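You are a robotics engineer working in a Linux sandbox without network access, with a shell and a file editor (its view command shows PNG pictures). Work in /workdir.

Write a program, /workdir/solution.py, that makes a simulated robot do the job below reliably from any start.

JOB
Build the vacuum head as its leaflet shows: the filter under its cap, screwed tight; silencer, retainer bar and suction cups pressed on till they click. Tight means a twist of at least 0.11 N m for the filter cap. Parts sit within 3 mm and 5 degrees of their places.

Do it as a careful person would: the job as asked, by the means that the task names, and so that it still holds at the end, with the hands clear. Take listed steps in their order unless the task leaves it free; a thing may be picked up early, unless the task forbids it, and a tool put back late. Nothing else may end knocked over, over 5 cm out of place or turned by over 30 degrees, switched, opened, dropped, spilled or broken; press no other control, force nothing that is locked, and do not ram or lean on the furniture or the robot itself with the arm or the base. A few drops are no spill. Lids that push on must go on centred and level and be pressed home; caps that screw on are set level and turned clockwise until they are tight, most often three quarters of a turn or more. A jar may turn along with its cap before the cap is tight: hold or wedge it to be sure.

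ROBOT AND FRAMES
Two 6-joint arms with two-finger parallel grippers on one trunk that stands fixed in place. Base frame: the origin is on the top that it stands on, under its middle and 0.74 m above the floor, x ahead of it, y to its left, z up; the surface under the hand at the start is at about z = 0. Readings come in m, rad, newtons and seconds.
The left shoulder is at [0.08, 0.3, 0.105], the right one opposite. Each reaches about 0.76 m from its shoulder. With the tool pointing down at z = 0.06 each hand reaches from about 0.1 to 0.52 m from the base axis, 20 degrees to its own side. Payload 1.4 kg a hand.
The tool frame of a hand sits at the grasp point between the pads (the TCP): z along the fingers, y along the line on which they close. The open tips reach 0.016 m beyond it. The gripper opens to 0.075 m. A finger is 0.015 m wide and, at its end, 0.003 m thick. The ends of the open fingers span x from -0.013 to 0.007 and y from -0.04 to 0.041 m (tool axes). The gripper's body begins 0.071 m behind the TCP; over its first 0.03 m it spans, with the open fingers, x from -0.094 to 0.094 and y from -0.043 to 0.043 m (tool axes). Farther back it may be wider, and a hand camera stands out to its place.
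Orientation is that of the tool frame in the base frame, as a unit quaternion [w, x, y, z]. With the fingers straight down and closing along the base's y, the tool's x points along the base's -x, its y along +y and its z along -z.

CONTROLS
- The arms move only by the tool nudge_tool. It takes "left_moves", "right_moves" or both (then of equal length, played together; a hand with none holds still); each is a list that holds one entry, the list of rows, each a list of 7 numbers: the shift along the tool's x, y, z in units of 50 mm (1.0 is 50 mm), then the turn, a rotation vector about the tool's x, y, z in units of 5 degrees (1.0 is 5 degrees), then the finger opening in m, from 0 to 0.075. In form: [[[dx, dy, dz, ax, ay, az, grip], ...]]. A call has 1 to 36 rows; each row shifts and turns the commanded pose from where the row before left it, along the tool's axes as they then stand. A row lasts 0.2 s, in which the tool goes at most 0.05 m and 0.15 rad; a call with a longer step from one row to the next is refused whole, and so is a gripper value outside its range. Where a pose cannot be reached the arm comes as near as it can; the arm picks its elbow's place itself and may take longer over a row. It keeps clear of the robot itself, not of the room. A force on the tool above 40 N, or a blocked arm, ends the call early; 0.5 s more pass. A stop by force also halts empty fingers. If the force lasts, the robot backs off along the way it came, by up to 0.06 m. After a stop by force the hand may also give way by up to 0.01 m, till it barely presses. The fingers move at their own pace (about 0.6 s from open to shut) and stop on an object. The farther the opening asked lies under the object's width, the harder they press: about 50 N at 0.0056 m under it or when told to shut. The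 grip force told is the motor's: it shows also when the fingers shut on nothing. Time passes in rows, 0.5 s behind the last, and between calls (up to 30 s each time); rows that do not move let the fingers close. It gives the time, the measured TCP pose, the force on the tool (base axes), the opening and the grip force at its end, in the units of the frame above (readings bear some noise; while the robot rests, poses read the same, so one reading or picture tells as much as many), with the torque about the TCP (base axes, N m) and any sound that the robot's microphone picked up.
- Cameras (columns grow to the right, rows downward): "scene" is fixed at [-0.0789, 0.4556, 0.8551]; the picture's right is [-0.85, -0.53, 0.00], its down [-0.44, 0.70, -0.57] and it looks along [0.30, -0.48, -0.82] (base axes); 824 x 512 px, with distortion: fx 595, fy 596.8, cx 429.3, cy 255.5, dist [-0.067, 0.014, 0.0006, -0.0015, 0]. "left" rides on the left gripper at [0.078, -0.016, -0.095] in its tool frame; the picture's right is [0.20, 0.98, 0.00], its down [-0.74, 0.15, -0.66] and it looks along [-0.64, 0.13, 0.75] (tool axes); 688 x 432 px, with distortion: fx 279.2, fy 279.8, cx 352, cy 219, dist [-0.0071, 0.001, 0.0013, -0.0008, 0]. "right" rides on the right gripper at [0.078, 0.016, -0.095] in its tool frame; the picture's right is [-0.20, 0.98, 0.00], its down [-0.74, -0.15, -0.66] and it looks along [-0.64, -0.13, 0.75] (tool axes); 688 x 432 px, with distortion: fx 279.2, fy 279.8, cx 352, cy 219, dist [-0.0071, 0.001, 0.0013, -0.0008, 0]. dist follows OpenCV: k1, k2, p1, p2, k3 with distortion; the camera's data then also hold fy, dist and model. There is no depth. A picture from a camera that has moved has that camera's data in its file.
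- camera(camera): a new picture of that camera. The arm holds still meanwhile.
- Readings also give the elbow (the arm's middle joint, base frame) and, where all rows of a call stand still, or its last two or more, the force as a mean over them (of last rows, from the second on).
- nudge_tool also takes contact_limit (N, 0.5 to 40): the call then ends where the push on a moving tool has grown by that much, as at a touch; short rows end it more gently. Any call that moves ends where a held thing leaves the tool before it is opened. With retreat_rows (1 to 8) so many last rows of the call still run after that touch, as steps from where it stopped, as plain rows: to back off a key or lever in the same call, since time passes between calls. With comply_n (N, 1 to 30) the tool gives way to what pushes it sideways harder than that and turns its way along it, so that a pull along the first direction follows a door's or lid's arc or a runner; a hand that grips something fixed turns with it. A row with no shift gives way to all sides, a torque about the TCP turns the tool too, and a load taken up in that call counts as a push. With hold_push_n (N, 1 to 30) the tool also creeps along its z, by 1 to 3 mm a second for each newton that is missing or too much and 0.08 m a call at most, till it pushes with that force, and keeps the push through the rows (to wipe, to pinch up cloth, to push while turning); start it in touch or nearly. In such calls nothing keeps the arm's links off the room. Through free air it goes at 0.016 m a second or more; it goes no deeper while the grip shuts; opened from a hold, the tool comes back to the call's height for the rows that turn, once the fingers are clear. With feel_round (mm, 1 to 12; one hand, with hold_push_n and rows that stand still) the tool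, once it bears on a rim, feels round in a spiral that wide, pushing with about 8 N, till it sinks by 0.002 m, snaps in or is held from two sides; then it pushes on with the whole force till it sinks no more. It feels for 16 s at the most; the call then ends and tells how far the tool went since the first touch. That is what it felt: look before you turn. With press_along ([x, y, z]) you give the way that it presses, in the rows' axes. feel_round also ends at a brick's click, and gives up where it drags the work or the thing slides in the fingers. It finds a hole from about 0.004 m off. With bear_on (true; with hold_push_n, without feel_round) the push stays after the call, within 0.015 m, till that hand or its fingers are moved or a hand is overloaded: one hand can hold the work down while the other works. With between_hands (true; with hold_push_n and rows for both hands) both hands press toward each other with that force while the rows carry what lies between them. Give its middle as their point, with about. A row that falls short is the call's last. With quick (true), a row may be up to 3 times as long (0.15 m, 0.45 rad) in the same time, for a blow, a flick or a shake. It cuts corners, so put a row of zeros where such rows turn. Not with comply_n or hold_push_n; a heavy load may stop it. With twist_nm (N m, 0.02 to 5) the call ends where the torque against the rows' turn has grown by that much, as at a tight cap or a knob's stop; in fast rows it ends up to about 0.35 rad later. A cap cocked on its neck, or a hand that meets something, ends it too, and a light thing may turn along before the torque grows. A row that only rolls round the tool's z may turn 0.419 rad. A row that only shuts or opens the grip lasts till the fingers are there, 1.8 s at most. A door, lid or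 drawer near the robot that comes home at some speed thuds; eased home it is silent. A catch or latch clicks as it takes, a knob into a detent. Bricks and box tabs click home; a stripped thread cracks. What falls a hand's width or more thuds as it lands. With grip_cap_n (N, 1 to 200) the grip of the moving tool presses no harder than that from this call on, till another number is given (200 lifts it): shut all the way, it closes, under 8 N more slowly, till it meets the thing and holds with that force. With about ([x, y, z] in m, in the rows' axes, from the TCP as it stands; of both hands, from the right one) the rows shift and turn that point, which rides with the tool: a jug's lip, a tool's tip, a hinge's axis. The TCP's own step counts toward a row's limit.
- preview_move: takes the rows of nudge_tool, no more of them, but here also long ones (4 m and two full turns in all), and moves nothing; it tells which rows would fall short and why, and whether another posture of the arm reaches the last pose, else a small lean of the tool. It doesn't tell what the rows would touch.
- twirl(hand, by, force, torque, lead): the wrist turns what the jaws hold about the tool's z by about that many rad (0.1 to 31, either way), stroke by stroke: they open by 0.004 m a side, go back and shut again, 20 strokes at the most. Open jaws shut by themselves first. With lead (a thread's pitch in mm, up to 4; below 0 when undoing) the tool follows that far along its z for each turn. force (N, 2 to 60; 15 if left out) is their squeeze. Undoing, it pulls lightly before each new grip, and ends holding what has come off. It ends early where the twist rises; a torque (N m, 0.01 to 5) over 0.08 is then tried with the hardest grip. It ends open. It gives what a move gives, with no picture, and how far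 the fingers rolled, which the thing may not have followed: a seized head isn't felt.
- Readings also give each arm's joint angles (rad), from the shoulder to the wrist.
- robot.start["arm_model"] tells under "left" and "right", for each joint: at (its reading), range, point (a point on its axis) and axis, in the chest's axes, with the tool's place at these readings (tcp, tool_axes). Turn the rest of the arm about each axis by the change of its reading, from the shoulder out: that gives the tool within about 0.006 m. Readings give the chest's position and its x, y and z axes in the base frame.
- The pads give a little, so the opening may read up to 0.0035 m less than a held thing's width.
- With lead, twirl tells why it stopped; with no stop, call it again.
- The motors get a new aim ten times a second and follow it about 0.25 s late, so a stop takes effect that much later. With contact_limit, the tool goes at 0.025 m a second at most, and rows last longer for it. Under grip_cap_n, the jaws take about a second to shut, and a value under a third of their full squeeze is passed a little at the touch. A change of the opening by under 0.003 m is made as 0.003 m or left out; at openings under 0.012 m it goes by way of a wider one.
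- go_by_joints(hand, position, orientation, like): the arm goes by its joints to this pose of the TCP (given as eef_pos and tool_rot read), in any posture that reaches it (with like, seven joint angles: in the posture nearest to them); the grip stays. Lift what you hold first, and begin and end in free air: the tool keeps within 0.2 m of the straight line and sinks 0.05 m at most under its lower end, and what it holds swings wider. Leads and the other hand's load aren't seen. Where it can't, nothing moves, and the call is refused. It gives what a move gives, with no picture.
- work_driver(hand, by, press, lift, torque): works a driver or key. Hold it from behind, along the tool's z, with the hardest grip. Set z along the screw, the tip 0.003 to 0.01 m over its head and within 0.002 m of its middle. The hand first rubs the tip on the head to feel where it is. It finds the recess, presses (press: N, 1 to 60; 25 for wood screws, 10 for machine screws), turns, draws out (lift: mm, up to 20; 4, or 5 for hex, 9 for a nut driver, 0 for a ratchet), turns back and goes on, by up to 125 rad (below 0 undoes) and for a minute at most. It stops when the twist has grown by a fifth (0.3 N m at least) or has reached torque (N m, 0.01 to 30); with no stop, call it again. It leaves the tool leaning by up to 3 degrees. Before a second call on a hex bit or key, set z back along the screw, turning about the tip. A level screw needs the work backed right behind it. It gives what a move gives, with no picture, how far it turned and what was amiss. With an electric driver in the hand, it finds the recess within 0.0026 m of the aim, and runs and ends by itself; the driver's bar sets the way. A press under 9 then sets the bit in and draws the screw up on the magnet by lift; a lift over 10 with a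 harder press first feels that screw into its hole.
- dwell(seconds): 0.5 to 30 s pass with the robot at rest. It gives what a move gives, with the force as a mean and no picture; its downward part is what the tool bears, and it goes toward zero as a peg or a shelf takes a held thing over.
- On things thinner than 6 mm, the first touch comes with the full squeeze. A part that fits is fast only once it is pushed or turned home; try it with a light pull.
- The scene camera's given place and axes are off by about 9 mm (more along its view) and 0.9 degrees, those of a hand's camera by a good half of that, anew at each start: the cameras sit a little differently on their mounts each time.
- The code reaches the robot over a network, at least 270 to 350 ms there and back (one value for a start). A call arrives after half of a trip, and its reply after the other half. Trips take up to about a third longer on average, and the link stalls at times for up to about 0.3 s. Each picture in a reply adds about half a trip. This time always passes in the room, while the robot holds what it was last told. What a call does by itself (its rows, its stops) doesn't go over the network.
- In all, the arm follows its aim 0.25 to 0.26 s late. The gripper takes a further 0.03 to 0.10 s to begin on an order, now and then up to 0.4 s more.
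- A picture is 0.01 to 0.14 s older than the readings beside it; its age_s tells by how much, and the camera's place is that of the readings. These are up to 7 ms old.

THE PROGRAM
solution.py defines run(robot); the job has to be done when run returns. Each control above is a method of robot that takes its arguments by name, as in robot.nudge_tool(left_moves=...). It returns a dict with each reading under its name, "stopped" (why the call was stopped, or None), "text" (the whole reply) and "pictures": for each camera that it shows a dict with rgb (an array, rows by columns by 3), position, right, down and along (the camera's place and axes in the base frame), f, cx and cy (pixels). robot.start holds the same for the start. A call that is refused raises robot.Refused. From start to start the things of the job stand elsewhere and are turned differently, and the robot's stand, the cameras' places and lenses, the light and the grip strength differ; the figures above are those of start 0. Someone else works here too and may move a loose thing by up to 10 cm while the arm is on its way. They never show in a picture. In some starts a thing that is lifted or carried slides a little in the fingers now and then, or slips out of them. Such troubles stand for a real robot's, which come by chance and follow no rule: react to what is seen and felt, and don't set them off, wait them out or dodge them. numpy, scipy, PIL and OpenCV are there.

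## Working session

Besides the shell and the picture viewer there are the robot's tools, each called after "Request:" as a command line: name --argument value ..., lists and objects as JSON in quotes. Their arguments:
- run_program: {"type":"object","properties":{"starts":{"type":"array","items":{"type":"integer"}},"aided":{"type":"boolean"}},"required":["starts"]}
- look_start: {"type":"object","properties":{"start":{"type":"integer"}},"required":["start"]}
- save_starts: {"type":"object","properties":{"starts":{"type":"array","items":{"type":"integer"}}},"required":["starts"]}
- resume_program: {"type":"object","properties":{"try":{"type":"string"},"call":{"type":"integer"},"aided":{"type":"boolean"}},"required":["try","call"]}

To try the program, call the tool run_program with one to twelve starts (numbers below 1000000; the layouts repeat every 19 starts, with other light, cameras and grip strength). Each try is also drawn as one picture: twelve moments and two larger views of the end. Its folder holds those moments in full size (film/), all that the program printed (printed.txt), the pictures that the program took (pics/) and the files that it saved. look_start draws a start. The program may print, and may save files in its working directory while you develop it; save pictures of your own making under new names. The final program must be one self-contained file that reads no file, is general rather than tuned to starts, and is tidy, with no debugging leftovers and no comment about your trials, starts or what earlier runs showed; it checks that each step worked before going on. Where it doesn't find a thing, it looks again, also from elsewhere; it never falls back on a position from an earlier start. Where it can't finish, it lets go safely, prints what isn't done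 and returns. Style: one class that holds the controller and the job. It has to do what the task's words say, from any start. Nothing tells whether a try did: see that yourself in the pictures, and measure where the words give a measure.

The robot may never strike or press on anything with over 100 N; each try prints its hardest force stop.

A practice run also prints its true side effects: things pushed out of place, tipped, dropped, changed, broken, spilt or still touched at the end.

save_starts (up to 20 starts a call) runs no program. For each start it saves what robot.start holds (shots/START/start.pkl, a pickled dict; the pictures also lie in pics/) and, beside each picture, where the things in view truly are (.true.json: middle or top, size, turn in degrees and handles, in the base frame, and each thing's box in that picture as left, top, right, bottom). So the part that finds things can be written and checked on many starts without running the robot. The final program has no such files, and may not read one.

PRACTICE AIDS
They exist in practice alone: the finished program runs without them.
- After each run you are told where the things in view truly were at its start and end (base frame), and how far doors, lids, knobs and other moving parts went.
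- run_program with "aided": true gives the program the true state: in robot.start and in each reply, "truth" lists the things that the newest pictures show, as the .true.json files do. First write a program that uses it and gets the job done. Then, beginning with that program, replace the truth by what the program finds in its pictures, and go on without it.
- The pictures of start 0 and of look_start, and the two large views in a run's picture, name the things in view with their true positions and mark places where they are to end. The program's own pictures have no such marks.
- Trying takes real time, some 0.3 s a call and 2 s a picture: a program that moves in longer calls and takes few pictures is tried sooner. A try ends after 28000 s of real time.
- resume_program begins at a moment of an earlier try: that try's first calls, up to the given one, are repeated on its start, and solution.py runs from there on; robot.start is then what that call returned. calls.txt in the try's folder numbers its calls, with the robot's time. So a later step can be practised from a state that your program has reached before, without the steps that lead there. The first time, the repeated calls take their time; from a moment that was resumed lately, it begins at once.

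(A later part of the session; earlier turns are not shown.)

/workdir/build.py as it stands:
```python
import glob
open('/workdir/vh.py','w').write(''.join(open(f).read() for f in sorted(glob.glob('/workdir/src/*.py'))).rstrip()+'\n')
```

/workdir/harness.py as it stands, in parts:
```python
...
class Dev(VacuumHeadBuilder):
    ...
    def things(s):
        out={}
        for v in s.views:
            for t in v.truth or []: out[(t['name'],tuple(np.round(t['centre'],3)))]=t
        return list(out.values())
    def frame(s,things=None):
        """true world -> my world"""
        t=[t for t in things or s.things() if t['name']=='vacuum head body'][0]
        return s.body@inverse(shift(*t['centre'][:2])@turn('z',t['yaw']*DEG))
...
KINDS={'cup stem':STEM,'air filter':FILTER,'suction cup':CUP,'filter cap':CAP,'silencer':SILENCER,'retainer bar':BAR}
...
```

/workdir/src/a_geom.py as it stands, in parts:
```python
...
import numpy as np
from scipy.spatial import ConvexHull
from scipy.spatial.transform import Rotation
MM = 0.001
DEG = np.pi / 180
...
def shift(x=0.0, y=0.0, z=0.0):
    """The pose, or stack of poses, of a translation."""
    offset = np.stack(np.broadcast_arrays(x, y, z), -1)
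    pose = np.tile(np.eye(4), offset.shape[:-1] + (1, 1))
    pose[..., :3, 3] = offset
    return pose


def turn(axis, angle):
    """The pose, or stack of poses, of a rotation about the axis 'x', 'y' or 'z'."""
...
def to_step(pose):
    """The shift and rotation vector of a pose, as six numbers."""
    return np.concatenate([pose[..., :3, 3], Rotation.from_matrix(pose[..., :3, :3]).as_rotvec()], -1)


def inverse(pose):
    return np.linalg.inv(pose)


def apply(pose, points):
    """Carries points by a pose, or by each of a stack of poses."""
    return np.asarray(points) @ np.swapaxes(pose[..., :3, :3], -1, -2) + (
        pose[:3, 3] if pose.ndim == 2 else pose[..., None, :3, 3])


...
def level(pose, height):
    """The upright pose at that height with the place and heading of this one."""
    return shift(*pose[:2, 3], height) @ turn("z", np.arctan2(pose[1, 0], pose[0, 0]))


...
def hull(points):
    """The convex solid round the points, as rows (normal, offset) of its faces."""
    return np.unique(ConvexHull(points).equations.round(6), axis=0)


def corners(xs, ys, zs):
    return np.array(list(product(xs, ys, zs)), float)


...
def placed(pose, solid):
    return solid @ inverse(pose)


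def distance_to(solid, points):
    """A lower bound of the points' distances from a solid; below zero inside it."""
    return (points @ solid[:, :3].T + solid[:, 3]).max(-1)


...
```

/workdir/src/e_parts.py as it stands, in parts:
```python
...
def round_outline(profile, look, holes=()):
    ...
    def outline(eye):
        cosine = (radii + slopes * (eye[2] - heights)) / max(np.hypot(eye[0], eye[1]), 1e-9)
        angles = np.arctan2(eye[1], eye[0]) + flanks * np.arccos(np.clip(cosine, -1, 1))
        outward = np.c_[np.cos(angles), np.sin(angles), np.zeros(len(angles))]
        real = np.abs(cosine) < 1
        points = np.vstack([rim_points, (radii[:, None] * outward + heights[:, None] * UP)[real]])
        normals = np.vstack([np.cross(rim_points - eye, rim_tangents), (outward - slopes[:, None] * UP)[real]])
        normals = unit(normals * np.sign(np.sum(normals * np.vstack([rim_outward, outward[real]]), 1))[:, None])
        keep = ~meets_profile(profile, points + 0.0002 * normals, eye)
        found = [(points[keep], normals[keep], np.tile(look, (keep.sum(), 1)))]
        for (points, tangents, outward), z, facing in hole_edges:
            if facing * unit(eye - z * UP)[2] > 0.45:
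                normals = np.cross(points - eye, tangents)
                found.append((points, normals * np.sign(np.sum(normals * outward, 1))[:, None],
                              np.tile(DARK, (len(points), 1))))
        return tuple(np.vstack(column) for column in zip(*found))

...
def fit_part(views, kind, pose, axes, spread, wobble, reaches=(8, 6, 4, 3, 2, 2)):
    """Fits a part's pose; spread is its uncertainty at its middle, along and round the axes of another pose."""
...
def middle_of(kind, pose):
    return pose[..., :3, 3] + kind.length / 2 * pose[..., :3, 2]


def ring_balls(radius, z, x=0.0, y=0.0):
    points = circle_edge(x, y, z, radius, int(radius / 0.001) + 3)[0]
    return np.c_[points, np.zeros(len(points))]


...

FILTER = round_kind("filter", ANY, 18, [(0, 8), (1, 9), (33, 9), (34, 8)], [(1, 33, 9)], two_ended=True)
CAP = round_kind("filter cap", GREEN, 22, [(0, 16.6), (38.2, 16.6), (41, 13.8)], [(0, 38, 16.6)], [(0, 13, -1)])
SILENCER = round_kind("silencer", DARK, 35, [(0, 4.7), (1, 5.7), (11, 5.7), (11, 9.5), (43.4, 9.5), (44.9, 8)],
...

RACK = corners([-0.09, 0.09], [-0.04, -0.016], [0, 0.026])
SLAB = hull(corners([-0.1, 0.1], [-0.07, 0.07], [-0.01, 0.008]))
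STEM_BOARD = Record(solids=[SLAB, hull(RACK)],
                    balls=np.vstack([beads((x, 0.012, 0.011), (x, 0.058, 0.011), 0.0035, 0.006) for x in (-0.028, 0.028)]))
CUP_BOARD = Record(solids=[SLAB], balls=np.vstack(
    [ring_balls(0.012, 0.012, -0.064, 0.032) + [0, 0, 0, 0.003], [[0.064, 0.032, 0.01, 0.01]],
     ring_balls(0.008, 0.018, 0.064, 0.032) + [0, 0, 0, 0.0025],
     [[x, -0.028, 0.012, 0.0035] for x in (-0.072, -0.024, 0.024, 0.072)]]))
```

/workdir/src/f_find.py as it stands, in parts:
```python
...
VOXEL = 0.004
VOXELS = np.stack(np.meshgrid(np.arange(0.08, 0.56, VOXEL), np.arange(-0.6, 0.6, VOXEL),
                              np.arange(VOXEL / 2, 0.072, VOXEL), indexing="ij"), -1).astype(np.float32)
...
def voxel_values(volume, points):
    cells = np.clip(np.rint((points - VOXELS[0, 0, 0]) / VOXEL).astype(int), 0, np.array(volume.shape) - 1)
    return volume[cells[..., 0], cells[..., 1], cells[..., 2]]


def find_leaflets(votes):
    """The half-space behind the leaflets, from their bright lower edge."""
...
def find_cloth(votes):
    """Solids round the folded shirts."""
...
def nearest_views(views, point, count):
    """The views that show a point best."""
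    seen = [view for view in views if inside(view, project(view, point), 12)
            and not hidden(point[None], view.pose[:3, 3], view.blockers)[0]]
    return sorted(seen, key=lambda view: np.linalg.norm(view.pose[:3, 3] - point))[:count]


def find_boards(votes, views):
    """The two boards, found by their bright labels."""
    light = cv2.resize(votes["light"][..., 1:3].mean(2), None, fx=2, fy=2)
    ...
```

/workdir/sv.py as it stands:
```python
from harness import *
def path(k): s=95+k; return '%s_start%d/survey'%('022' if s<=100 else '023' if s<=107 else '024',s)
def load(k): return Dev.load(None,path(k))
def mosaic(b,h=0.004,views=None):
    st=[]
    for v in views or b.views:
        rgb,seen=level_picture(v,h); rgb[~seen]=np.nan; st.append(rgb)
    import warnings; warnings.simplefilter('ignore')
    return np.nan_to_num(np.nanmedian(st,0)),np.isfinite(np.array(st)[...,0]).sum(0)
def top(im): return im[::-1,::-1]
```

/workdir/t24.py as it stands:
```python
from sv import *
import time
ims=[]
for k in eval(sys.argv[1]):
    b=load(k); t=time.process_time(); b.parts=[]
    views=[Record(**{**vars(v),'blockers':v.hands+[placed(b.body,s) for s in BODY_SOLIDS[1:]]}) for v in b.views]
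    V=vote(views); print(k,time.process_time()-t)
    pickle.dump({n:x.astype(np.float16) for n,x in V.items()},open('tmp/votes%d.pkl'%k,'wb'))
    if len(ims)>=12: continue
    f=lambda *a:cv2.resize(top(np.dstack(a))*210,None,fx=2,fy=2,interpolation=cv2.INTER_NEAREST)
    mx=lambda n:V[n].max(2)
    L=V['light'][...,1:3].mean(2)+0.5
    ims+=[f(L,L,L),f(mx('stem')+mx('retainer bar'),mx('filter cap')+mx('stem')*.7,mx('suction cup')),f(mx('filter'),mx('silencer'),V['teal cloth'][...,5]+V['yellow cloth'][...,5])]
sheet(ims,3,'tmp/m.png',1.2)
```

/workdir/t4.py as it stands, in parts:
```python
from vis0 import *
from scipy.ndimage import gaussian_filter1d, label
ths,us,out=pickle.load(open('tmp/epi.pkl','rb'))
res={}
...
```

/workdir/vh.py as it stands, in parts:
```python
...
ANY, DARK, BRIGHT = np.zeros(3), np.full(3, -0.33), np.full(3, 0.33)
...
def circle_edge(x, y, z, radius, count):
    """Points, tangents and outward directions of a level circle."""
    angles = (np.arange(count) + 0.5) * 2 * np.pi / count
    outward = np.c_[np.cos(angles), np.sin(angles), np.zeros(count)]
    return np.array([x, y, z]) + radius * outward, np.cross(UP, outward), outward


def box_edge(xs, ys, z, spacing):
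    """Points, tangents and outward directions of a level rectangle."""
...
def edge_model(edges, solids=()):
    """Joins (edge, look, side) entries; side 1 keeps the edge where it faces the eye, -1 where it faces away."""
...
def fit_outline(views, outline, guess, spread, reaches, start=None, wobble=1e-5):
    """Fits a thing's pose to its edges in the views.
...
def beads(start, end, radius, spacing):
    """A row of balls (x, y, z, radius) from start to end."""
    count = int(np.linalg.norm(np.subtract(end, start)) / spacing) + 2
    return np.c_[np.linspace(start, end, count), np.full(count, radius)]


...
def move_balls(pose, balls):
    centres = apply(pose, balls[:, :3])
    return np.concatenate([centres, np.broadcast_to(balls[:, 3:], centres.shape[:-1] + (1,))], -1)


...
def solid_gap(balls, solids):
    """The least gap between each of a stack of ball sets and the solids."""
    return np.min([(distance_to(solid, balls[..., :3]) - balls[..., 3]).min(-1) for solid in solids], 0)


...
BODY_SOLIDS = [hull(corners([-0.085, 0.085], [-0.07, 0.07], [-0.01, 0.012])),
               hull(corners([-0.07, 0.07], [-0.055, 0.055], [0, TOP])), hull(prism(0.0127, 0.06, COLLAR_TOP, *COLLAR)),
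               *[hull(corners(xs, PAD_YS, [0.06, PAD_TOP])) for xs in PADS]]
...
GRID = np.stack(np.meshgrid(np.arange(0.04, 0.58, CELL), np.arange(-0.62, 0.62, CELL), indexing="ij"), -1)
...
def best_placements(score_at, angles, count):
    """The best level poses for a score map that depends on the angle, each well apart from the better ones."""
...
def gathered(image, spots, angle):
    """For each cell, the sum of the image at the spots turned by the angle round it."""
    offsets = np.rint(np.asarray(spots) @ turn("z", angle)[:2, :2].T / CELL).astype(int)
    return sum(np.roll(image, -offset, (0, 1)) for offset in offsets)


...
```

View /workdir/tmp/m.png

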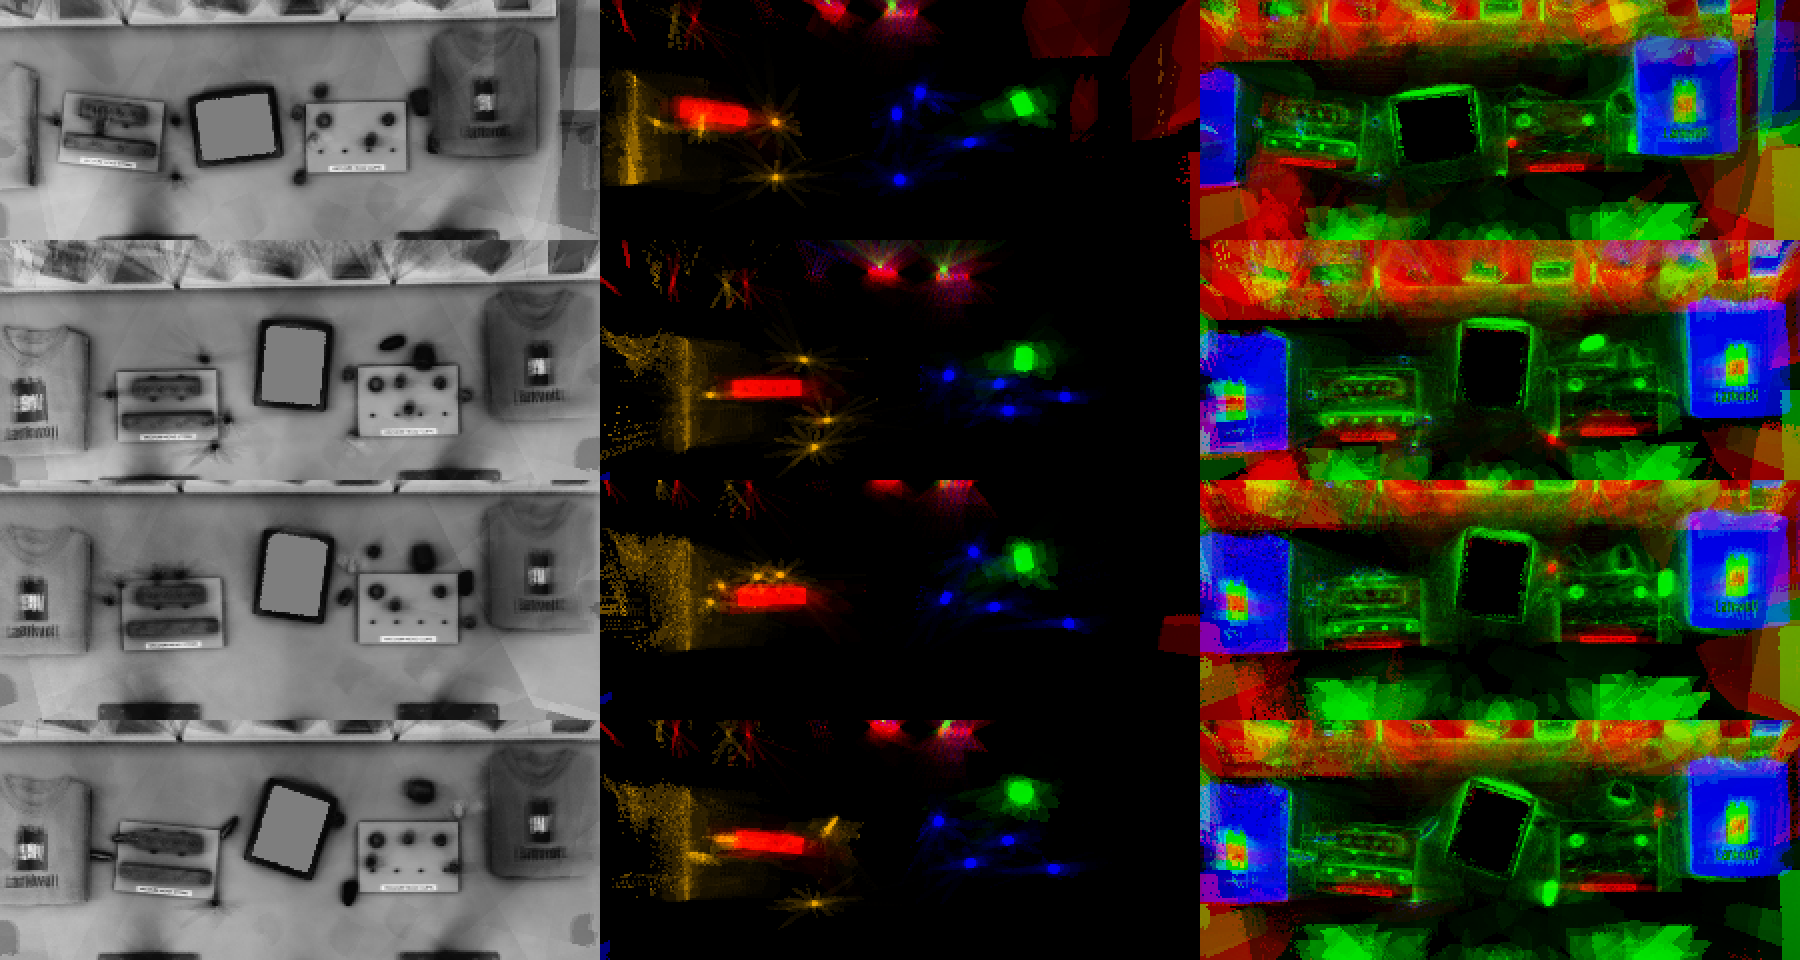

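```bash
cd /workdir; python3 - <<'E'
s=open('src/f_find.py').read()
i=s.index('def find_boards')
s=s[:i]+'''def carved(volume, solids, margin):
    """The volume with nothing left inside the solids, or within the margin of them."""
    cells = np.nonzero(volume)
    within = solid_gap(np.c_[VOXELS[cells], np.zeros(len(cells[0]))][:, None], solids) < margin
    volume = volume.copy()
    volume[cells] *= ~within
    return volume


def find_board(kind, light, views):
    """The level pose of a board, or None; light is the bench's lightness on the grid."""
    detail = np.clip(light - cv2.blur(light, (25, 25)), -0.2, 0.2)
    label = [(x, -0.062) for x in np.arange(-0.05, 0.051, 0.01)]
    edges = [(x, y) for x in (-0.103, 0.103) for y in (-0.05, 0, 0.05)] + [(x, -0.073) for x, _ in label[::2]]
    guesses = best_placements(lambda angle: 2 * gathered(detail, label, angle) - gathered(
        detail, edges + kind.dark_spots, angle), np.arange(0, 360, 3) * DEG, 3)
    fits = [fit_outline(nearest_views(views, guess[:3, 3], 6), kind.outline, guess,
                        [0.005, 0.005, 0.001, 0.005, 0.005, 0.05], (8, 5, 3, 2), wobble=0.0007) for guess in guesses]
    fit = max(fits, key=lambda fit: fit.quality)
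    return level(fit.pose, 0.0) if fit.quality > 0.4 else None


def resting_poses(kind):
    """The ways in which a part may stand, lie or lean on the table or a board, its middle over the origin."""
    headings = np.arange(0, 360, 15) * DEG
    attitudes = turn("z", np.arange(0, 180, 6) * DEG)
    if kind.round:
        attitudes = np.concatenate([turn("x", np.array([0, np.pi])),
                                    *[turn("z", headings) @ turn("x", tilt * DEG) for tilt in (90, 62, 118)]])
    poses = attitudes @ shift(z=-kind.length / 2)
    balls = move_balls(poses, kind.balls)
    lowest = (balls[..., 2] - balls[..., 3]).min(1)
    return np.concatenate([shift(z=base - lowest) @ poses for base in ((0, 0.009) if kind.round else (0, 0.007, 0.014))])


def fit_peak(kind, share, point, views):
    """The part's pose that best explains a peak of the votes for its shade."""
    spots = corners(*[np.arange(low - 0.008, high + 0.009, 0.004 if kind.round else 0.005) for low, high in
                      zip(kind.balls[:, :3].min(0), kind.balls[:, :3].max(0))])
    gaps = solid_gap(np.c_[spots, np.zeros(len(spots))][:, None], kind.solids)
    inner, shell = spots[gaps < 0], spots[(gaps > 0.002) & (gaps < 0.007)]
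    inner, shell = (points[::len(points) // 90 + 1] for points in (inner, shell))
    reach = np.arange(-16, 17, 4) if kind.round else np.arange(-40, 41, 4)
    poses = shift(*(corners(reach, reach, [0]) * MM + [*point[:2], 0]).T)[:, None] @ resting_poses(kind)
    scores = voxel_values(share, apply(poses, inner)).mean(-1) - voxel_values(share, apply(poses, shell)).mean(-1)
    poses, scores = poses[scores.argmax(0), np.arange(poses.shape[1])], scores.max(0)
    flip = shift(z=kind.length) @ turn("x", np.pi)
    standing = poses[:, 2, 2] > 0.99
    starts = [poses[among][scores[among].argmax()] for among in (standing, np.abs(poses[:, 2, 2]) < 0.99) if among.any()]
    starts += [pose @ flip for pose in starts if not kind.two_ended]
    fits = []
    for pose in starts:
        lean = 0.02 if abs(pose[2, 2]) > 0.99 else 0.2
        fits.append(fit_part(views, kind, pose, np.eye(4), [0.005, 0.005, 0.004, lean, lean, 0.2], 0.0007,
                             (8, 5, 3, 2, 2)))
    fit = max(fits, key=lambda fit: fit.quality)
    fit.support = voxel_values(share, apply(fit.pose, inner)).mean()
    fit.rivals = [(round(f.quality,2), int(np.degrees(np.arccos(np.clip(f.pose[2,2],-1,1))))) for f in fits]
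    return fit


def find_parts(kind, share, views, count):
    """Fits of up to count parts of a kind at the peaks of the votes for its shade, the clearest first."""
    size = min(kind.radius, 0.012) / VOXEL
    peaks = gaussian_filter(share, 0.6 * size) - gaussian_filter(share, 1.5 * size)
    fits = []
    for _ in range(count + 4):
        cell = np.unravel_index(peaks.argmax(), peaks.shape)
        if peaks[cell] < 0.04:
            break
        point = VOXELS[cell].astype(float)
        fit = fit_peak(kind, share, point, nearest_views(views, point, 7))
        fit.peak = peaks[cell]
        peaks[np.linalg.norm(VOXELS[..., 0, :2] - point[:2], axis=-1) < 0.014] = 0
        if fit.quality > 0.3:
            fits.append(fit)
            solids = [placed(fit.pose, solid) for solid in kind.solids]
            peaks = carved(np.where(peaks > 0.04, peaks, 0), solids, 0.006)
            share = carved(share, solids, 0.002)
    return sorted(fits, key=lambda fit: -fit.quality)
'''
open('src/f_find.py','w').write(s)
s=open('src/a_geom.py').read()
s=s.replace("from scipy.spatial import ConvexHull","from scipy.ndimage import gaussian_filter\nfrom scipy.spatial import ConvexHull")
open('src/a_geom.py','w').write(s)
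s=open('src/e_parts.py').read()
i=s.index('RACK = corners')
s=s[:i]+'''SLAB = hull(corners([-0.1, 0.1], [-0.07, 0.07], [-0.01, 0.008]))
SLAB_EDGES = [(box_edge((-0.1, 0.1), (-0.07, 0.07), 0.008, 0.008), ANY, 0),
              (box_edge((-0.055, 0.055), (-0.0675, -0.056), 0.008, 0.006), BRIGHT, 0)]
RACK = hull(corners([-0.09, 0.09], [-0.04, -0.016], [0, 0.026]))
STEM_BOARD = Record(
    solids=[SLAB, RACK], dark_spots=[(x, -0.028) for x in np.arange(-0.08, 0.081, 0.016)],
    balls=np.vstack([beads((x, 0.012, 0.011), (x, 0.058, 0.011), 0.0035, 0.006) for x in (-0.028, 0.028)]),
    outline=edge_model(SLAB_EDGES + [(box_edge((-0.09, 0.09), (-0.04, -0.016), 0.026, 0.006), ANY, 0)],
                       [RACK + [0, 0, 0, MM]]))
PINS = [(x, -0.028) for x in (-0.072, -0.024, 0.024, 0.072)]
CUP_BOARD = Record(
    solids=[SLAB], dark_spots=PINS + [(x + dx, 0.032) for x in (-0.064, 0.064) for dx in (-0.008, 0, 0.008)],
    balls=np.vstack([ring_balls(0.012, 0.012, -0.064, 0.032) + [0, 0, 0, 0.003], [[0.064, 0.032, 0.01, 0.01]],
                     ring_balls(0.008, 0.018, 0.064, 0.032) + [0, 0, 0, 0.0025], [[*pin, 0.012, 0.0035] for pin in PINS]]),
    outline=edge_model(SLAB_EDGES + [(circle_edge(-0.064, 0.032, 0.014, 0.0135, 40), DARK, -1),
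                                     (circle_edge(0.064, 0.032, 0.02, 0.01, 40), DARK, -1)]))
'''
open('src/e_parts.py','w').write(s)
E
python3 build.py; export OMP_NUM_THREADS=1 OPENBLAS_NUM_THREADS=1
(python3 t24.py "range(0,19,2)" >/dev/null & python3 t24.py "range(1,19,2)" > /dev/null; wait)
cat > t25.py <<'E'
from sv import *
import time
N={'filter':1,'filter cap':1,'silencer':1,'stem':4,'retainer bar':1,'suction cup':4}
for k in eval(sys.argv[1]):
    b=load(k); t0=time.process_time(); b.parts=[]; F=b.frame(); T=b.things()
    views=[Record(**{**vars(v),'blockers':v.hands+[placed(b.body,s) for s in BODY_SOLIDS[1:]]}) for v in b.views]
    V={n:x.astype(np.float32) for n,x in pickle.load(open('tmp/votes%d.pkl'%k,'rb')).items()}
    lf=find_leaflets(V); cloth=find_cloth(V)
    tl=[t for t in T if t['name']=='vacuum head leaflet'][0]
    print('==',k,'leaflet gap at true foot',(distance_to(lf,apply(F,corners([tl['centre'][0]-0.0965],[-.3,.3],[0])))*1000).round(),'cloth',len(cloth))
    solids=[lf,*cloth,*[placed(b.body,s) for s in BODY_SOLIDS]]
    pts=np.dstack([GRID,np.full(GRID.shape[:2],0.007)])
    light=voxel_values(V['light'],pts)*(np.min([distance_to(s,pts) for s in solids],0)>0)
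    for kind,n in ((STEM_BOARD,'stem board'),(CUP_BOARD,'cup board')):
        P=find_board(kind,light.astype(np.float32),views); t=[t for t in T if t['name']==n][0]
        if P is None: print('  NO',n); continue
        e=to_step(inverse(F@shift(*t['centre'][:2])@turn('z',t['yaw']*DEG))@P); print('  ',n,(e[:2]*1000).round(1),'%.1f'%np.degrees(e[5]),end='')
        solids+=[placed(P,s) for s in kind.solids]
    print('  t %.1f'%(time.process_time()-t0))
    for n,kind in KINDS.items():
        t0=time.process_time()
        fits=find_parts(kind,carved(V[kind.name],solids,0.002),views,N[kind.name]); tr=[t for t in T if t['name']==n]
        out=[]
        for f in fits:
            m=middle_of(kind,f.pose); t=min(tr,key=lambda t:np.linalg.norm(apply(F,np.array(t['centre']))-m)); d=np.linalg.norm(apply(F,np.array(t['centre']))-m)*1000
            tilt=np.degrees(np.arccos(np.clip(f.pose[2,2],-1,1)))
            out.append('%s q%.2f s%.2f p%.2f d%.0f t%d/%d'%('OK' if d<5 and abs(tilt-t['tilt'])<10 else 'xx',f.quality,f.support,f.peak,d,tilt,t['tilt'])+(str(f.rivals) if d<12 and abs(tilt-t['tilt'])>=10 else ''))
        print('   %-12s %.1fs'%(kind.name,time.process_time()-t0),' | '.join(out))
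E
time python3 t25.py "[0,5,9]"
```

```text
== 0 leaflet gap at true foot [3. 5.] cloth 3
   stem board [-1.7 -0.8] -0.1   cup board [ 0.1 -1.3] -0.1  t 1.2
   stem         2.6s OK q0.96 s0.72 p0.40 d2 t0/0 | OK q0.96 s0.66 p0.38 d1 t0/0 | OK q0.90 s0.69 p0.39 d1 t0/0 | OK q0.84 s0.72 p0.40 d2 t0/0 | OK q0.73 s0.02 p0.12 d5 t1/0 | OK q0.69 s0.00 p0.13 d3 t0/0 | OK q0.62 s0.00 p0.13 d4 t0/0 | xx q0.35 s0.15 p0.13 d104 t112/0
   filter       1.5s OK q0.61 s0.28 p0.43 d3 t0/0 | xx q0.42 s0.67 p0.41 d335 t66/0 | xx q0.33 s0.63 p0.39 d723 t93/0 | xx q0.31 s0.19 p0.39 d387 t135/0
   suction cup  2.6s OK q0.99 s0.80 p0.52 d0 t0/0 | OK q0.98 s0.00 p0.17 d1 t0/0 | OK q0.98 s0.89 p0.53 d1 t0/0 | OK q0.98 s0.73 p0.54 d1 t0/0 | OK q0.87 s0.87 p0.51 d2 t0/0
   filter cap   1.9s OK q0.90 s0.91 p0.46 d1 t72/73
   silencer     2.5s OK q0.98 s0.92 p0.45 d1 t90/90 | xx q0.53 s0.55 p0.39 d218 t105/90 | xx q0.53 s0.06 p0.41 d727 t74/90 | xx q0.42 s0.09 p0.43 d295 t87/90 | xx q0.37 s0.13 p0.41 d718 t81/90
   retainer bar 2.3s xx q0.66 s0.71 p0.47 d26 t0/0
== 5 leaflet gap at true foot [3. 6.] cloth 2
   stem board [-1.   0.8] -0.3   cup board [ 0.4 -1.5] -0.3  t 1.3
   stem         3.0s OK q0.93 s0.68 p0.39 d1 t0/0 | OK q0.93 s0.73 p0.42 d1 t0/0 | OK q0.79 s0.66 p0.36 d2 t0/0 | OK q0.69 s0.48 p0.29 d2 t57/58 | xx q0.46 s0.17 p0.16 d105 t96/0 | xx q0.44 s0.41 p0.25 d109 t88/0 | xx q0.43 s0.13 p0.21 d109 t99/0 | xx q0.40 s0.25 p0.20 d68 t114/0
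   filter       1.4s OK q0.86 s0.47 p0.46 d1 t0/0 | xx q0.47 s0.66 p0.37 d642 t106/0 | xx q0.47 s0.67 p0.35 d301 t107/0 | xx q0.39 s0.65 p0.38 d334 t89/0 | xx q0.37 s0.52 p0.37 d453 t93/0
   suction cup  2.1s OK q0.99 s0.87 p0.50 d1 t0/0 | OK q0.99 s0.00 p0.25 d1 t0/0 | OK q0.99 s0.74 p0.53 d1 t0/0 | OK q0.98 s0.87 p0.53 d1 t0/0 | OK q0.96 s0.94 p0.52 d1 t0/0 | xx q0.64 s0.10 p0.24 d12 t179/0[(0.55, 0), (0.17, 93), (0.64, 179), (0.19, 94)]
   filter cap   1.5s OK q0.82 s0.90 p0.44 d2 t89/90 | xx q0.30 s0.24 p0.26 d17 t2/90
   silencer     2.1s xx q0.68 s0.62 p0.37 d258 t72/90 | OK q0.50 s0.73 p0.40 d3 t84/90 | xx q0.48 s0.32 p0.32 d407 t178/90 | xx q0.41 s0.42 p0.36 d104 t177/90
   retainer bar 2.0s OK q0.92 s0.12 p0.35 d2 t0/0 | xx q0.46 s0.70 p0.47 d23 t0/0
== 9 leaflet gap at true foot [3. 3.] cloth 2
   stem board [-0.6 -1.2] 0.1   cup board [ 0.9 -0.8] 0.0  t 1.2
   stem         2.9s OK q0.84 s0.66 p0.34 d1 t1/0 | OK q0.83 s0.61 p0.34 d1 t0/0 | OK q0.81 s0.72 p0.41 d1 t0/0 | OK q0.79 s0.72 p0.41 d1 t0/0 | OK q0.76 s0.01 p0.12 d1 t1/0 | OK q0.75 s0.00 p0.15 d1 t0/0 | xx q0.42 s0.01 p0.12 d88 t85/0 | xx q0.40 s0.04 p0.12 d86 t95/0
   filter       1.5s xx q0.54 s0.39 p0.40 d7 t0/0 | xx q0.51 s0.55 p0.35 d591 t78/0 | xx q0.51 s0.65 p0.38 d207 t72/0 | xx q0.47 s0.42 p0.35 d665 t89/0 | xx q0.38 s0.79 p0.36 d615 t110/0
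   suction cup  2.7s OK q0.99 s0.87 p0.54 d1 t0/0 | OK q0.99 s0.88 p0.49 d1 t179/180 | OK q0.98 s0.00 p0.20 d1 t179/180 | OK q0.80 s0.86 p0.50 d1 t0/0 | OK q0.69 s0.07 p0.21 d4 t89/89 | xx q0.60 s0.85 p0.50 d5 t120/89[(0.44, 0), (0.6, 120), (0.42, 179), (0.44, 69)] | OK q0.47 s0.02 p0.18 d3 t0/0
   filter cap   1.9s OK q0.94 s0.89 p0.43 d2 t89/90 | xx q0.38 s0.11 p0.21 d9 t125/90[(0.13, 0), (0.37, 57), (0.13, 179), (0.38, 125)]
   silencer     2.1s xx q0.44 s0.38 p0.37 d187 t113/90 | xx q0.40 s0.51 p0.40 d59 t179/90 | xx q0.33 s0.33 p0.39 d846 t1/90 | xx q0.31 s0.66 p0.37 d20 t178/90
   retainer bar 1.7s xx q0.38 s0.78 p0.47 d19 t0/0
real	0m42.975s
user	0m40.726s
sys	0m2.174s
```

```bash
cd /workdir; python3 - <<'E'
s=open('src/f_find.py').read()
i=s.index('def fit_peak')
s=s[:i]+'''def template(kind):
    """Points inside a part and points of a shell round it."""
    spots = corners(*[np.arange(low - 0.02, high + 0.02, 0.003) for low, high in
                      zip(kind.balls[:, :3].min(0), kind.balls[:, :3].max(0))])
    gaps = solid_gap(np.c_[spots, np.zeros(len(spots))][:, None], kind.solids)
    random = np.random.default_rng(0)
    return [random.choice(spots[chosen], 80) for chosen in (gaps < -MM, (gaps > 0.002) & (gaps < 0.007))]


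def template_scores(share, poses, inner, shell):
    """For each pose, shifted to each column of voxels, by how much the votes inside exceed those round it."""
    rim, (rows, columns, layers) = 22, share.shape
    padded = np.pad(np.moveaxis(share, 2, 0), [(0, 0), (rim, rim), (rim, rim)])
    scores = np.zeros((len(poses), rows, columns), np.float32)
    for points, sign in ((inner, 1), (shell, -1)):
        cells = np.rint(apply(poses, points) / VOXEL + [rim, rim, -0.5]).astype(int)
        for score, spots in zip(scores, cells):
            spots = spots[(spots[:, 2] >= 0) & (spots[:, 2] < layers)]
            score += sign * sum(padded[z, x:x + rows, y:y + columns] for x, y, z in spots) / len(spots)
    return scores


def find_parts(kind, share, views, count):
    """Fits of up to count parts of a kind to the votes for its shade and to the views, the clearest first."""
    attitudes, (inner, shell) = resting_poses(kind), template(kind)
    scores = template_scores(share, attitudes, inner, shell)
    flip = shift(z=kind.length) @ turn("x", np.pi)
    found = []
    for _ in range(count + 3):
        _, row, column = np.unravel_index(scores.argmax(), scores.shape)
        near = np.nonzero(np.linalg.norm(VOXELS[..., 0, :2] - VOXELS[row, column, 0, :2], axis=-1) < 0.013)
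        local = scores[:, near[0], near[1]]
        poses, ratings = shift(*VOXELS[(*near, 0)][local.argmax(1), :2].T) @ attitudes, local.max(1)
        if ratings.max() < 0.1:
            break
        starts = []
        for k in np.argsort(-ratings):
            if all(abs(poses[k, :3, 2] @ pose[:3, 2]) < 0.85 for pose in starts) and ratings[k] > 0.5 * ratings.max():
                starts.append(poses[k])
        starts = starts[:4] + [pose @ flip for pose in starts[:4] if not kind.two_ended]
        seen = nearest_views(views, middle_of(kind, starts[0]), 7)
        fits = [fit_part(seen, kind, pose, np.eye(4), [0.005, 0.005, 0.004, lean, lean, 0.2], 0.0007, (8, 5, 3, 2, 2))
                for pose in starts for lean in [0.02 if abs(pose[2, 2]) > 0.99 else 0.2]]
        for fit in fits:
            fit.support = voxel_values(share, apply(fit.pose, inner)).mean()
            fit.peak = fit.support - voxel_values(share, apply(fit.pose, shell)).mean()
        fit = max(fits, key=lambda fit: fit.quality)
        fit.rivals = [(round(f.quality,2), int(np.degrees(np.arccos(np.clip(f.pose[2,2],-1,1))))) for f in fits]
        scores[:, near[0], near[1]] = 0
        if fit.quality > 0.3 and fit.peak > 0.1:
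            found.append(fit)
            share = carved(share, [placed(fit.pose, solid) for solid in kind.solids], 0.002)
            beside = np.linalg.norm(VOXELS[..., 0, None, :2] - apply(fit.pose, inner)[:, :2], axis=-1).min(-1) < 0.008
            scores[:, beside] = 0
    return sorted(found, key=lambda fit: -fit.quality - fit.peak)
'''
s=s.replace("np.arange(-0.6, 0.6, VOXEL)","np.arange(-0.56, 0.56, VOXEL)")
open('src/f_find.py','w').write(s)
s=open('src/a_geom.py').read()
s=s.replace("from scipy.ndimage import gaussian_filter\n","")
open('src/a_geom.py','w').write(s)
s=open('src/e_parts.py').read()
s=s.replace("np.tile(DARK, (len(points), 1))))\n        return tuple","np.tile(DARK * look.any(), (len(points), 1))))\n        return tuple")
s=s.replace("[(1, 33, 9)], two_ended=True)","[(1, 33, 9)],\n                    [(0, 8.4, -1), (34, 8.4, 1)], two_ended=True)")
open('src/e_parts.py','w').write(s)
s=open('t25.py').read()
s=s.replace("x.astype(np.float32) for","x.astype(np.float32)[:,10:-10] for")
s=s.replace("carved(V[kind.name],solids,0.002)","carved(V[kind.name],solids+[c[c[:,2]<0.9]+[0,0,0,0.004] for c in cloth],0.002)")
open('t25.py','w').write(s)
E
python3 build.py; export OMP_NUM_THREADS=1 OPENBLAS_NUM_THREADS=1
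time (python3 t25.py "range(0,10)" > tmp/a.txt & python3 t25.py "range(10,19)" > tmp/b.txt; wait); cat tmp/a.txt tmp/b.txt | cut -c1-260
```

```text
== 0 leaflet gap at true foot [3. 5.] cloth 3
   stem board [-1.7 -0.8] -0.1   cup board [ 0.1 -1.3] -0.1  t 1.3
   stem         4.2s OK q0.95 s0.84 p0.67 d2 t0/0 | OK q0.83 s0.86 p0.71 d2 t0/0 | OK q0.96 s0.68 p0.53 d1 t0/0 | OK q0.91 s0.69 p0.54 d1 t0/0 | xx q0.30 s0.21 p0.12 d18 t110/0
   filter       1.8s xx q0.49 s0.85 p0.45 d341 t107/0 | xx q0.48 s0.75 p0.45 d653 t113/0 | xx q0.42 s0.61 p0.37 d433 t89/0 | xx q0.44 s0.54 p0.26 d721 t88/0
   suction cup  3.1s OK q0.98 s0.93 p0.64 d1 t0/0 | OK q0.86 s0.89 p0.67 d2 t0/0 | OK q0.99 s0.75 p0.53 d0 t0/0 | OK q0.98 s0.77 p0.52 d1 t0/0
   filter cap   2.0s OK q0.89 s0.90 p0.53 d1 t72/73
   silencer     2.5s OK q0.77 s0.94 p0.42 d3 t91/90 | xx q0.46 s0.42 p0.18 d176 t87/90 | xx q0.40 s0.85 p0.21 d305 t86/90 | xx q0.43 s0.88 p0.13 d288 t93/90
   retainer bar 0.5s OK q0.92 s0.90 p0.57 d1 t0/0
== 1 leaflet gap at true foot [8. 2.] cloth 2
   stem board [-0.1 -2.2] 0.4   cup board [1.1 1.1] 0.3  t 1.1
   stem         3.9s OK q0.93 s0.68 p0.49 d1 t0/0 | OK q0.67 s0.86 p0.72 d1 t0/0 | OK q0.88 s0.63 p0.47 d2 t96/96 | xx q0.39 s0.35 p0.19 d14 t104/90
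   filter       1.8s xx q0.46 s0.54 p0.38 d614 t78/0 | xx q0.38 s0.63 p0.42 d311 t138/0 | xx q0.51 s0.58 p0.24 d536 t148/0 | xx q0.43 s0.63 p0.29 d637 t79/0
   suction cup  3.0s OK q1.00 s0.90 p0.62 d1 t0/0 | OK q0.98 s0.85 p0.64 d2 t0/0 | OK q0.89 s0.86 p0.63 d2 t0/0 | OK q0.95 s0.68 p0.46 d1 t0/0
   filter cap   2.0s OK q0.74 s0.82 p0.58 d1 t93/90
   silencer     2.6s OK q0.80 s0.95 p0.40 d1 t88/90 | xx q0.54 s0.89 p0.11 d379 t90/90 | xx q0.45 s0.45 p0.17 d87 t82/90 | xx q0.45 s0.81 p0.11 d387 t98/90
   retainer bar 0.6s OK q0.95 s0.88 p0.57 d2 t0/0
== 10 leaflet gap at true foot [5. 5.] cloth 2
   stem board [-0.3 -0.7] 0.4   cup board [1.  0.8] 0.3  t 1.3
   stem         4.6s OK q0.87 s0.77 p0.60 d1 t96/96 | OK q0.93 s0.66 p0.51 d1 t0/0 | xx q0.37 s0.54 p0.43 d11 t56/66 | xx q0.42 s0.54 p0.34 d6 t86/96 | xx q0.49 s0.28 p0.18 d18 t115/66 | xx q0.34 s0.21 p0.13 d12 t38/0[(0.32, 122), (0.21, 58), (0.22, 95), (0.09
   filter       1.7s xx q0.45 s0.68 p0.52 d598 t138/0 | xx q0.44 s0.60 p0.34 d875 t80/0 | xx q0.45 s0.69 p0.33 d182 t72/0 | xx q0.40 s0.55 p0.36 d159 t135/0
   suction cup  3.1s OK q0.99 s0.95 p0.72 d1 t0/0 | OK q0.99 s0.91 p0.71 d1 t0/0 | OK q0.98 s0.91 p0.68 d2 t0/0 | OK q0.99 s0.92 p0.62 d1 t179/180
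   filter cap   2.0s OK q0.89 s0.91 p0.53 d1 t89/90
   silencer     2.6s xx q0.58 s0.95 p0.38 d5 t88/90 | xx q0.61 s0.55 p0.32 d430 t72/90 | xx q0.50 s0.87 p0.18 d403 t113/90 | xx q0.52 s0.89 p0.12 d234 t87/90
   retainer bar 0.5s OK q0.99 s0.90 p0.60 d1 t0/0
== 11 leaflet gap at true foot [5. 5.] cloth 2
   stem board [-0.8 -1.5] -0.1   cup board [0.2 0.5] 0.1  t 1.0
   stem         3.5s OK q0.87 s0.87 p0.71 d1 t0/0 | OK q0.89 s0.84 p0.66 d1 t1/0 | OK q0.68 s0.80 p0.73 d1 t0/0 | OK q0.72 s0.63 p0.50 d1 t57/57
   filter       1.6s xx q0.53 s0.69 p0.43 d427 t78/0 | xx q0.46 s0.59 p0.36 d709 t135/0 | xx q0.44 s0.53 p0.31 d783 t73/0 | xx q0.42 s0.52 p0.33 d462 t89/0
   suction cup  3.0s OK q1.00 s0.91 p0.62 d1 t0/0 | OK q0.90 s0.80 p0.59 d1 t0/0 | OK q0.93 s0.76 p0.54 d1 t0/0 | OK q0.85 s0.88 p0.60 d1 t0/0
   filter cap   2.0s OK q0.93 s0.91 p0.67 d1 t0/0
   silencer     2.4s xx q0.41 s0.86 p0.38 d7 t89/90 | xx q0.43 s0.81 p0.21 d679 t102/90 | xx q0.44 s0.84 p0.16 d259 t97/90 | xx q0.43 s0.84 p0.12 d255 t60/90
   retainer bar 0.5s OK q0.94 s0.80 p0.51 d1 t0/0
== 12 leaflet gap at true foot [3. 4.] cloth 2
   stem board [-1.8  0.6] -0.1   cup board [ 0.5 -1. ] -0.3  t 1.1
   stem         3.1s OK q0.72 s0.75 p0.66 d1 t0/0 | OK q0.66 s0.77 p0.67 d2 t0/0 | OK q0.90 s0.54 p0.40 d1 t95/96 | xx q0.38 s0.62 p0.49 d7 t117/58[(0.36, 65), (0.28, 179), (0.24, 90), (0.24, 80), (0.38, 117), (0.3, 1), (0.22, 96), (0.21, 101)] | xx q0.42 s0.1
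   filter       1.6s xx q0.48 s0.53 p0.38 d818 t114/0 | xx q0.47 s0.50 p0.33 d864 t96/0 | xx q0.38 s0.60 p0.39 d250 t49/0 | xx q0.37 s0.52 p0.29 d211 t113/0
   suction cup  2.8s OK q0.98 s0.93 p0.69 d1 t0/0 | OK q0.98 s0.94 p0.65 d0 t0/0 | OK q0.96 s0.88 p0.66 d1 t0/0 | OK q0.89 s0.88 p0.61 d2 t0/0
   filter cap   1.9s OK q0.90 s0.88 p0.49 d1 t89/90
   silencer     2.3s xx q0.65 s0.93 p0.40 d9 t90/90 | xx q0.55 s0.70 p0.47 d279 t72/90 | xx q0.41 s0.43 p0.35 d156 t67/90
   retainer bar 0.4s OK q0.93 s0.86 p0.53 d2 t0/0
== 13 leaflet gap at true foot [4. 2.] cloth 2
   stem board [488.1 107.6] 9.0   cup board [-0.1 -0.1] 0.0  t 1.0
   stem         3.2s OK q0.88 s0.86 p0.67 d1 t0/0 | OK q0.95 s0.74 p0.57 d1 t0/0 | OK q0.90 s0.79 p0.62 d2 t0/0 | OK q0.81 s0.80 p0.62 d2 t0/0
   filter       1.4s xx q0.56 s0.58 p0.39 d861 t73/0 | xx q0.47 s0.53 p0.39 d213 t87/0 | xx q0.39 s0.50 p0.33 d495 t89/0 | xx q0.48 s0.28 p0.14 d812 t137/0
   suction cup  2.5s OK q0.99 s0.92 p0.65 d0 t0/0 | OK q0.95 s0.88 p0.60 d1 t0/0 | OK q1.00 s0.75 p0.55 d0 t0/0 | OK q0.98 s0.49 p0.30 d0 t0/0
   filter cap   1.6s OK q0.91 s0.89 p0.52 d1 t90/90
   silencer     2.1s xx q0.57 s0.70 p0.42 d186 t73/90 | xx q0.47 s0.46 p0.31 d163 t103/90 | xx q0.51 s0.84 p0.19 d702 t95/90 | xx q0.42 s0.85 p0.14 d740 t50/90
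   retainer bar 0.4s OK q0.89 s0.88 p0.44 d1 t0/0
== 14 leaflet gap at true foot [3. 5.] cloth 2
   stem board [-0.2 -0.2] -0.4   cup board [ 0.5 -1.2] -0.0  t 0.9
   stem         3.3s OK q0.85 s0.84 p0.66 d1 t0/0 | OK q0.88 s0.80 p0.64 d1 t0/0 | OK q0.87 s0.79 p0.61 d0 t0/0 | OK q0.71 s0.78 p0.64 d1 t0/0 | xx q0.36 s0.22 p0.17 d108 t86/0 | xx q0.33 s0.23 p0.16 d75 t79/0
   filter       1.3s xx q0.83 s0.36 p0.26 d2 t179/0[(0.83, 179), (0.39, 102), (0.36, 101), (0.38, 100)] | xx q0.57 s0.57 p0.39 d952 t89/0 | xx q0.39 s0.64 p0.43 d206 t111/0 | xx q0.37 s0.55 p0.40 d291 t52/0
   suction cup  2.5s OK q0.99 s0.91 p0.71 d1 t0/0 | OK q0.98 s0.88 p0.68 d1 t0/0 | OK q0.98 s0.89 p0.63 d1 t0/0 | OK q0.79 s0.87 p0.60 d1 t0/0
   filter cap   1.6s OK q0.87 s0.90 p0.72 d1 t90/90
   silencer     2.2s OK q0.93 s0.95 p0.32 d0 t88/90 | xx q0.61 s0.62 p0.35 d326 t72/90 | xx q0.48 s0.41 p0.27 d208 t66/90 | xx q0.43 s0.87 p0.15 d327 t98/90
   retainer bar 0.4s OK q0.92 s0.91 p0.59 d0 t0/0Traceback (most recent call last):
  File "/workdir/t25.py", line 9, in <module>
    tl=[t for t in T if t['name']=='vacuum head leaflet'][0]
       ~~~~~~~~~~~~~~~~~~~~~~~~~~~~~~~~~~~~~~~~~~~~~~~~~~^^^
IndexError: list index out of range
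Traceback (most recent call last):
  File "/workdir/t25.py", line 9, in <module>
    tl=[t for t in T if t['name']=='vacuum head leaflet'][0]
       ~~~~~~~~~~~~~~~~~~~~~~~~~~~~~~~~~~~~~~~~~~~~~~~~~~^^^
IndexError: list index out of range

real	1m8.732s
user	1m36.765s
sys	0m2.820s
```

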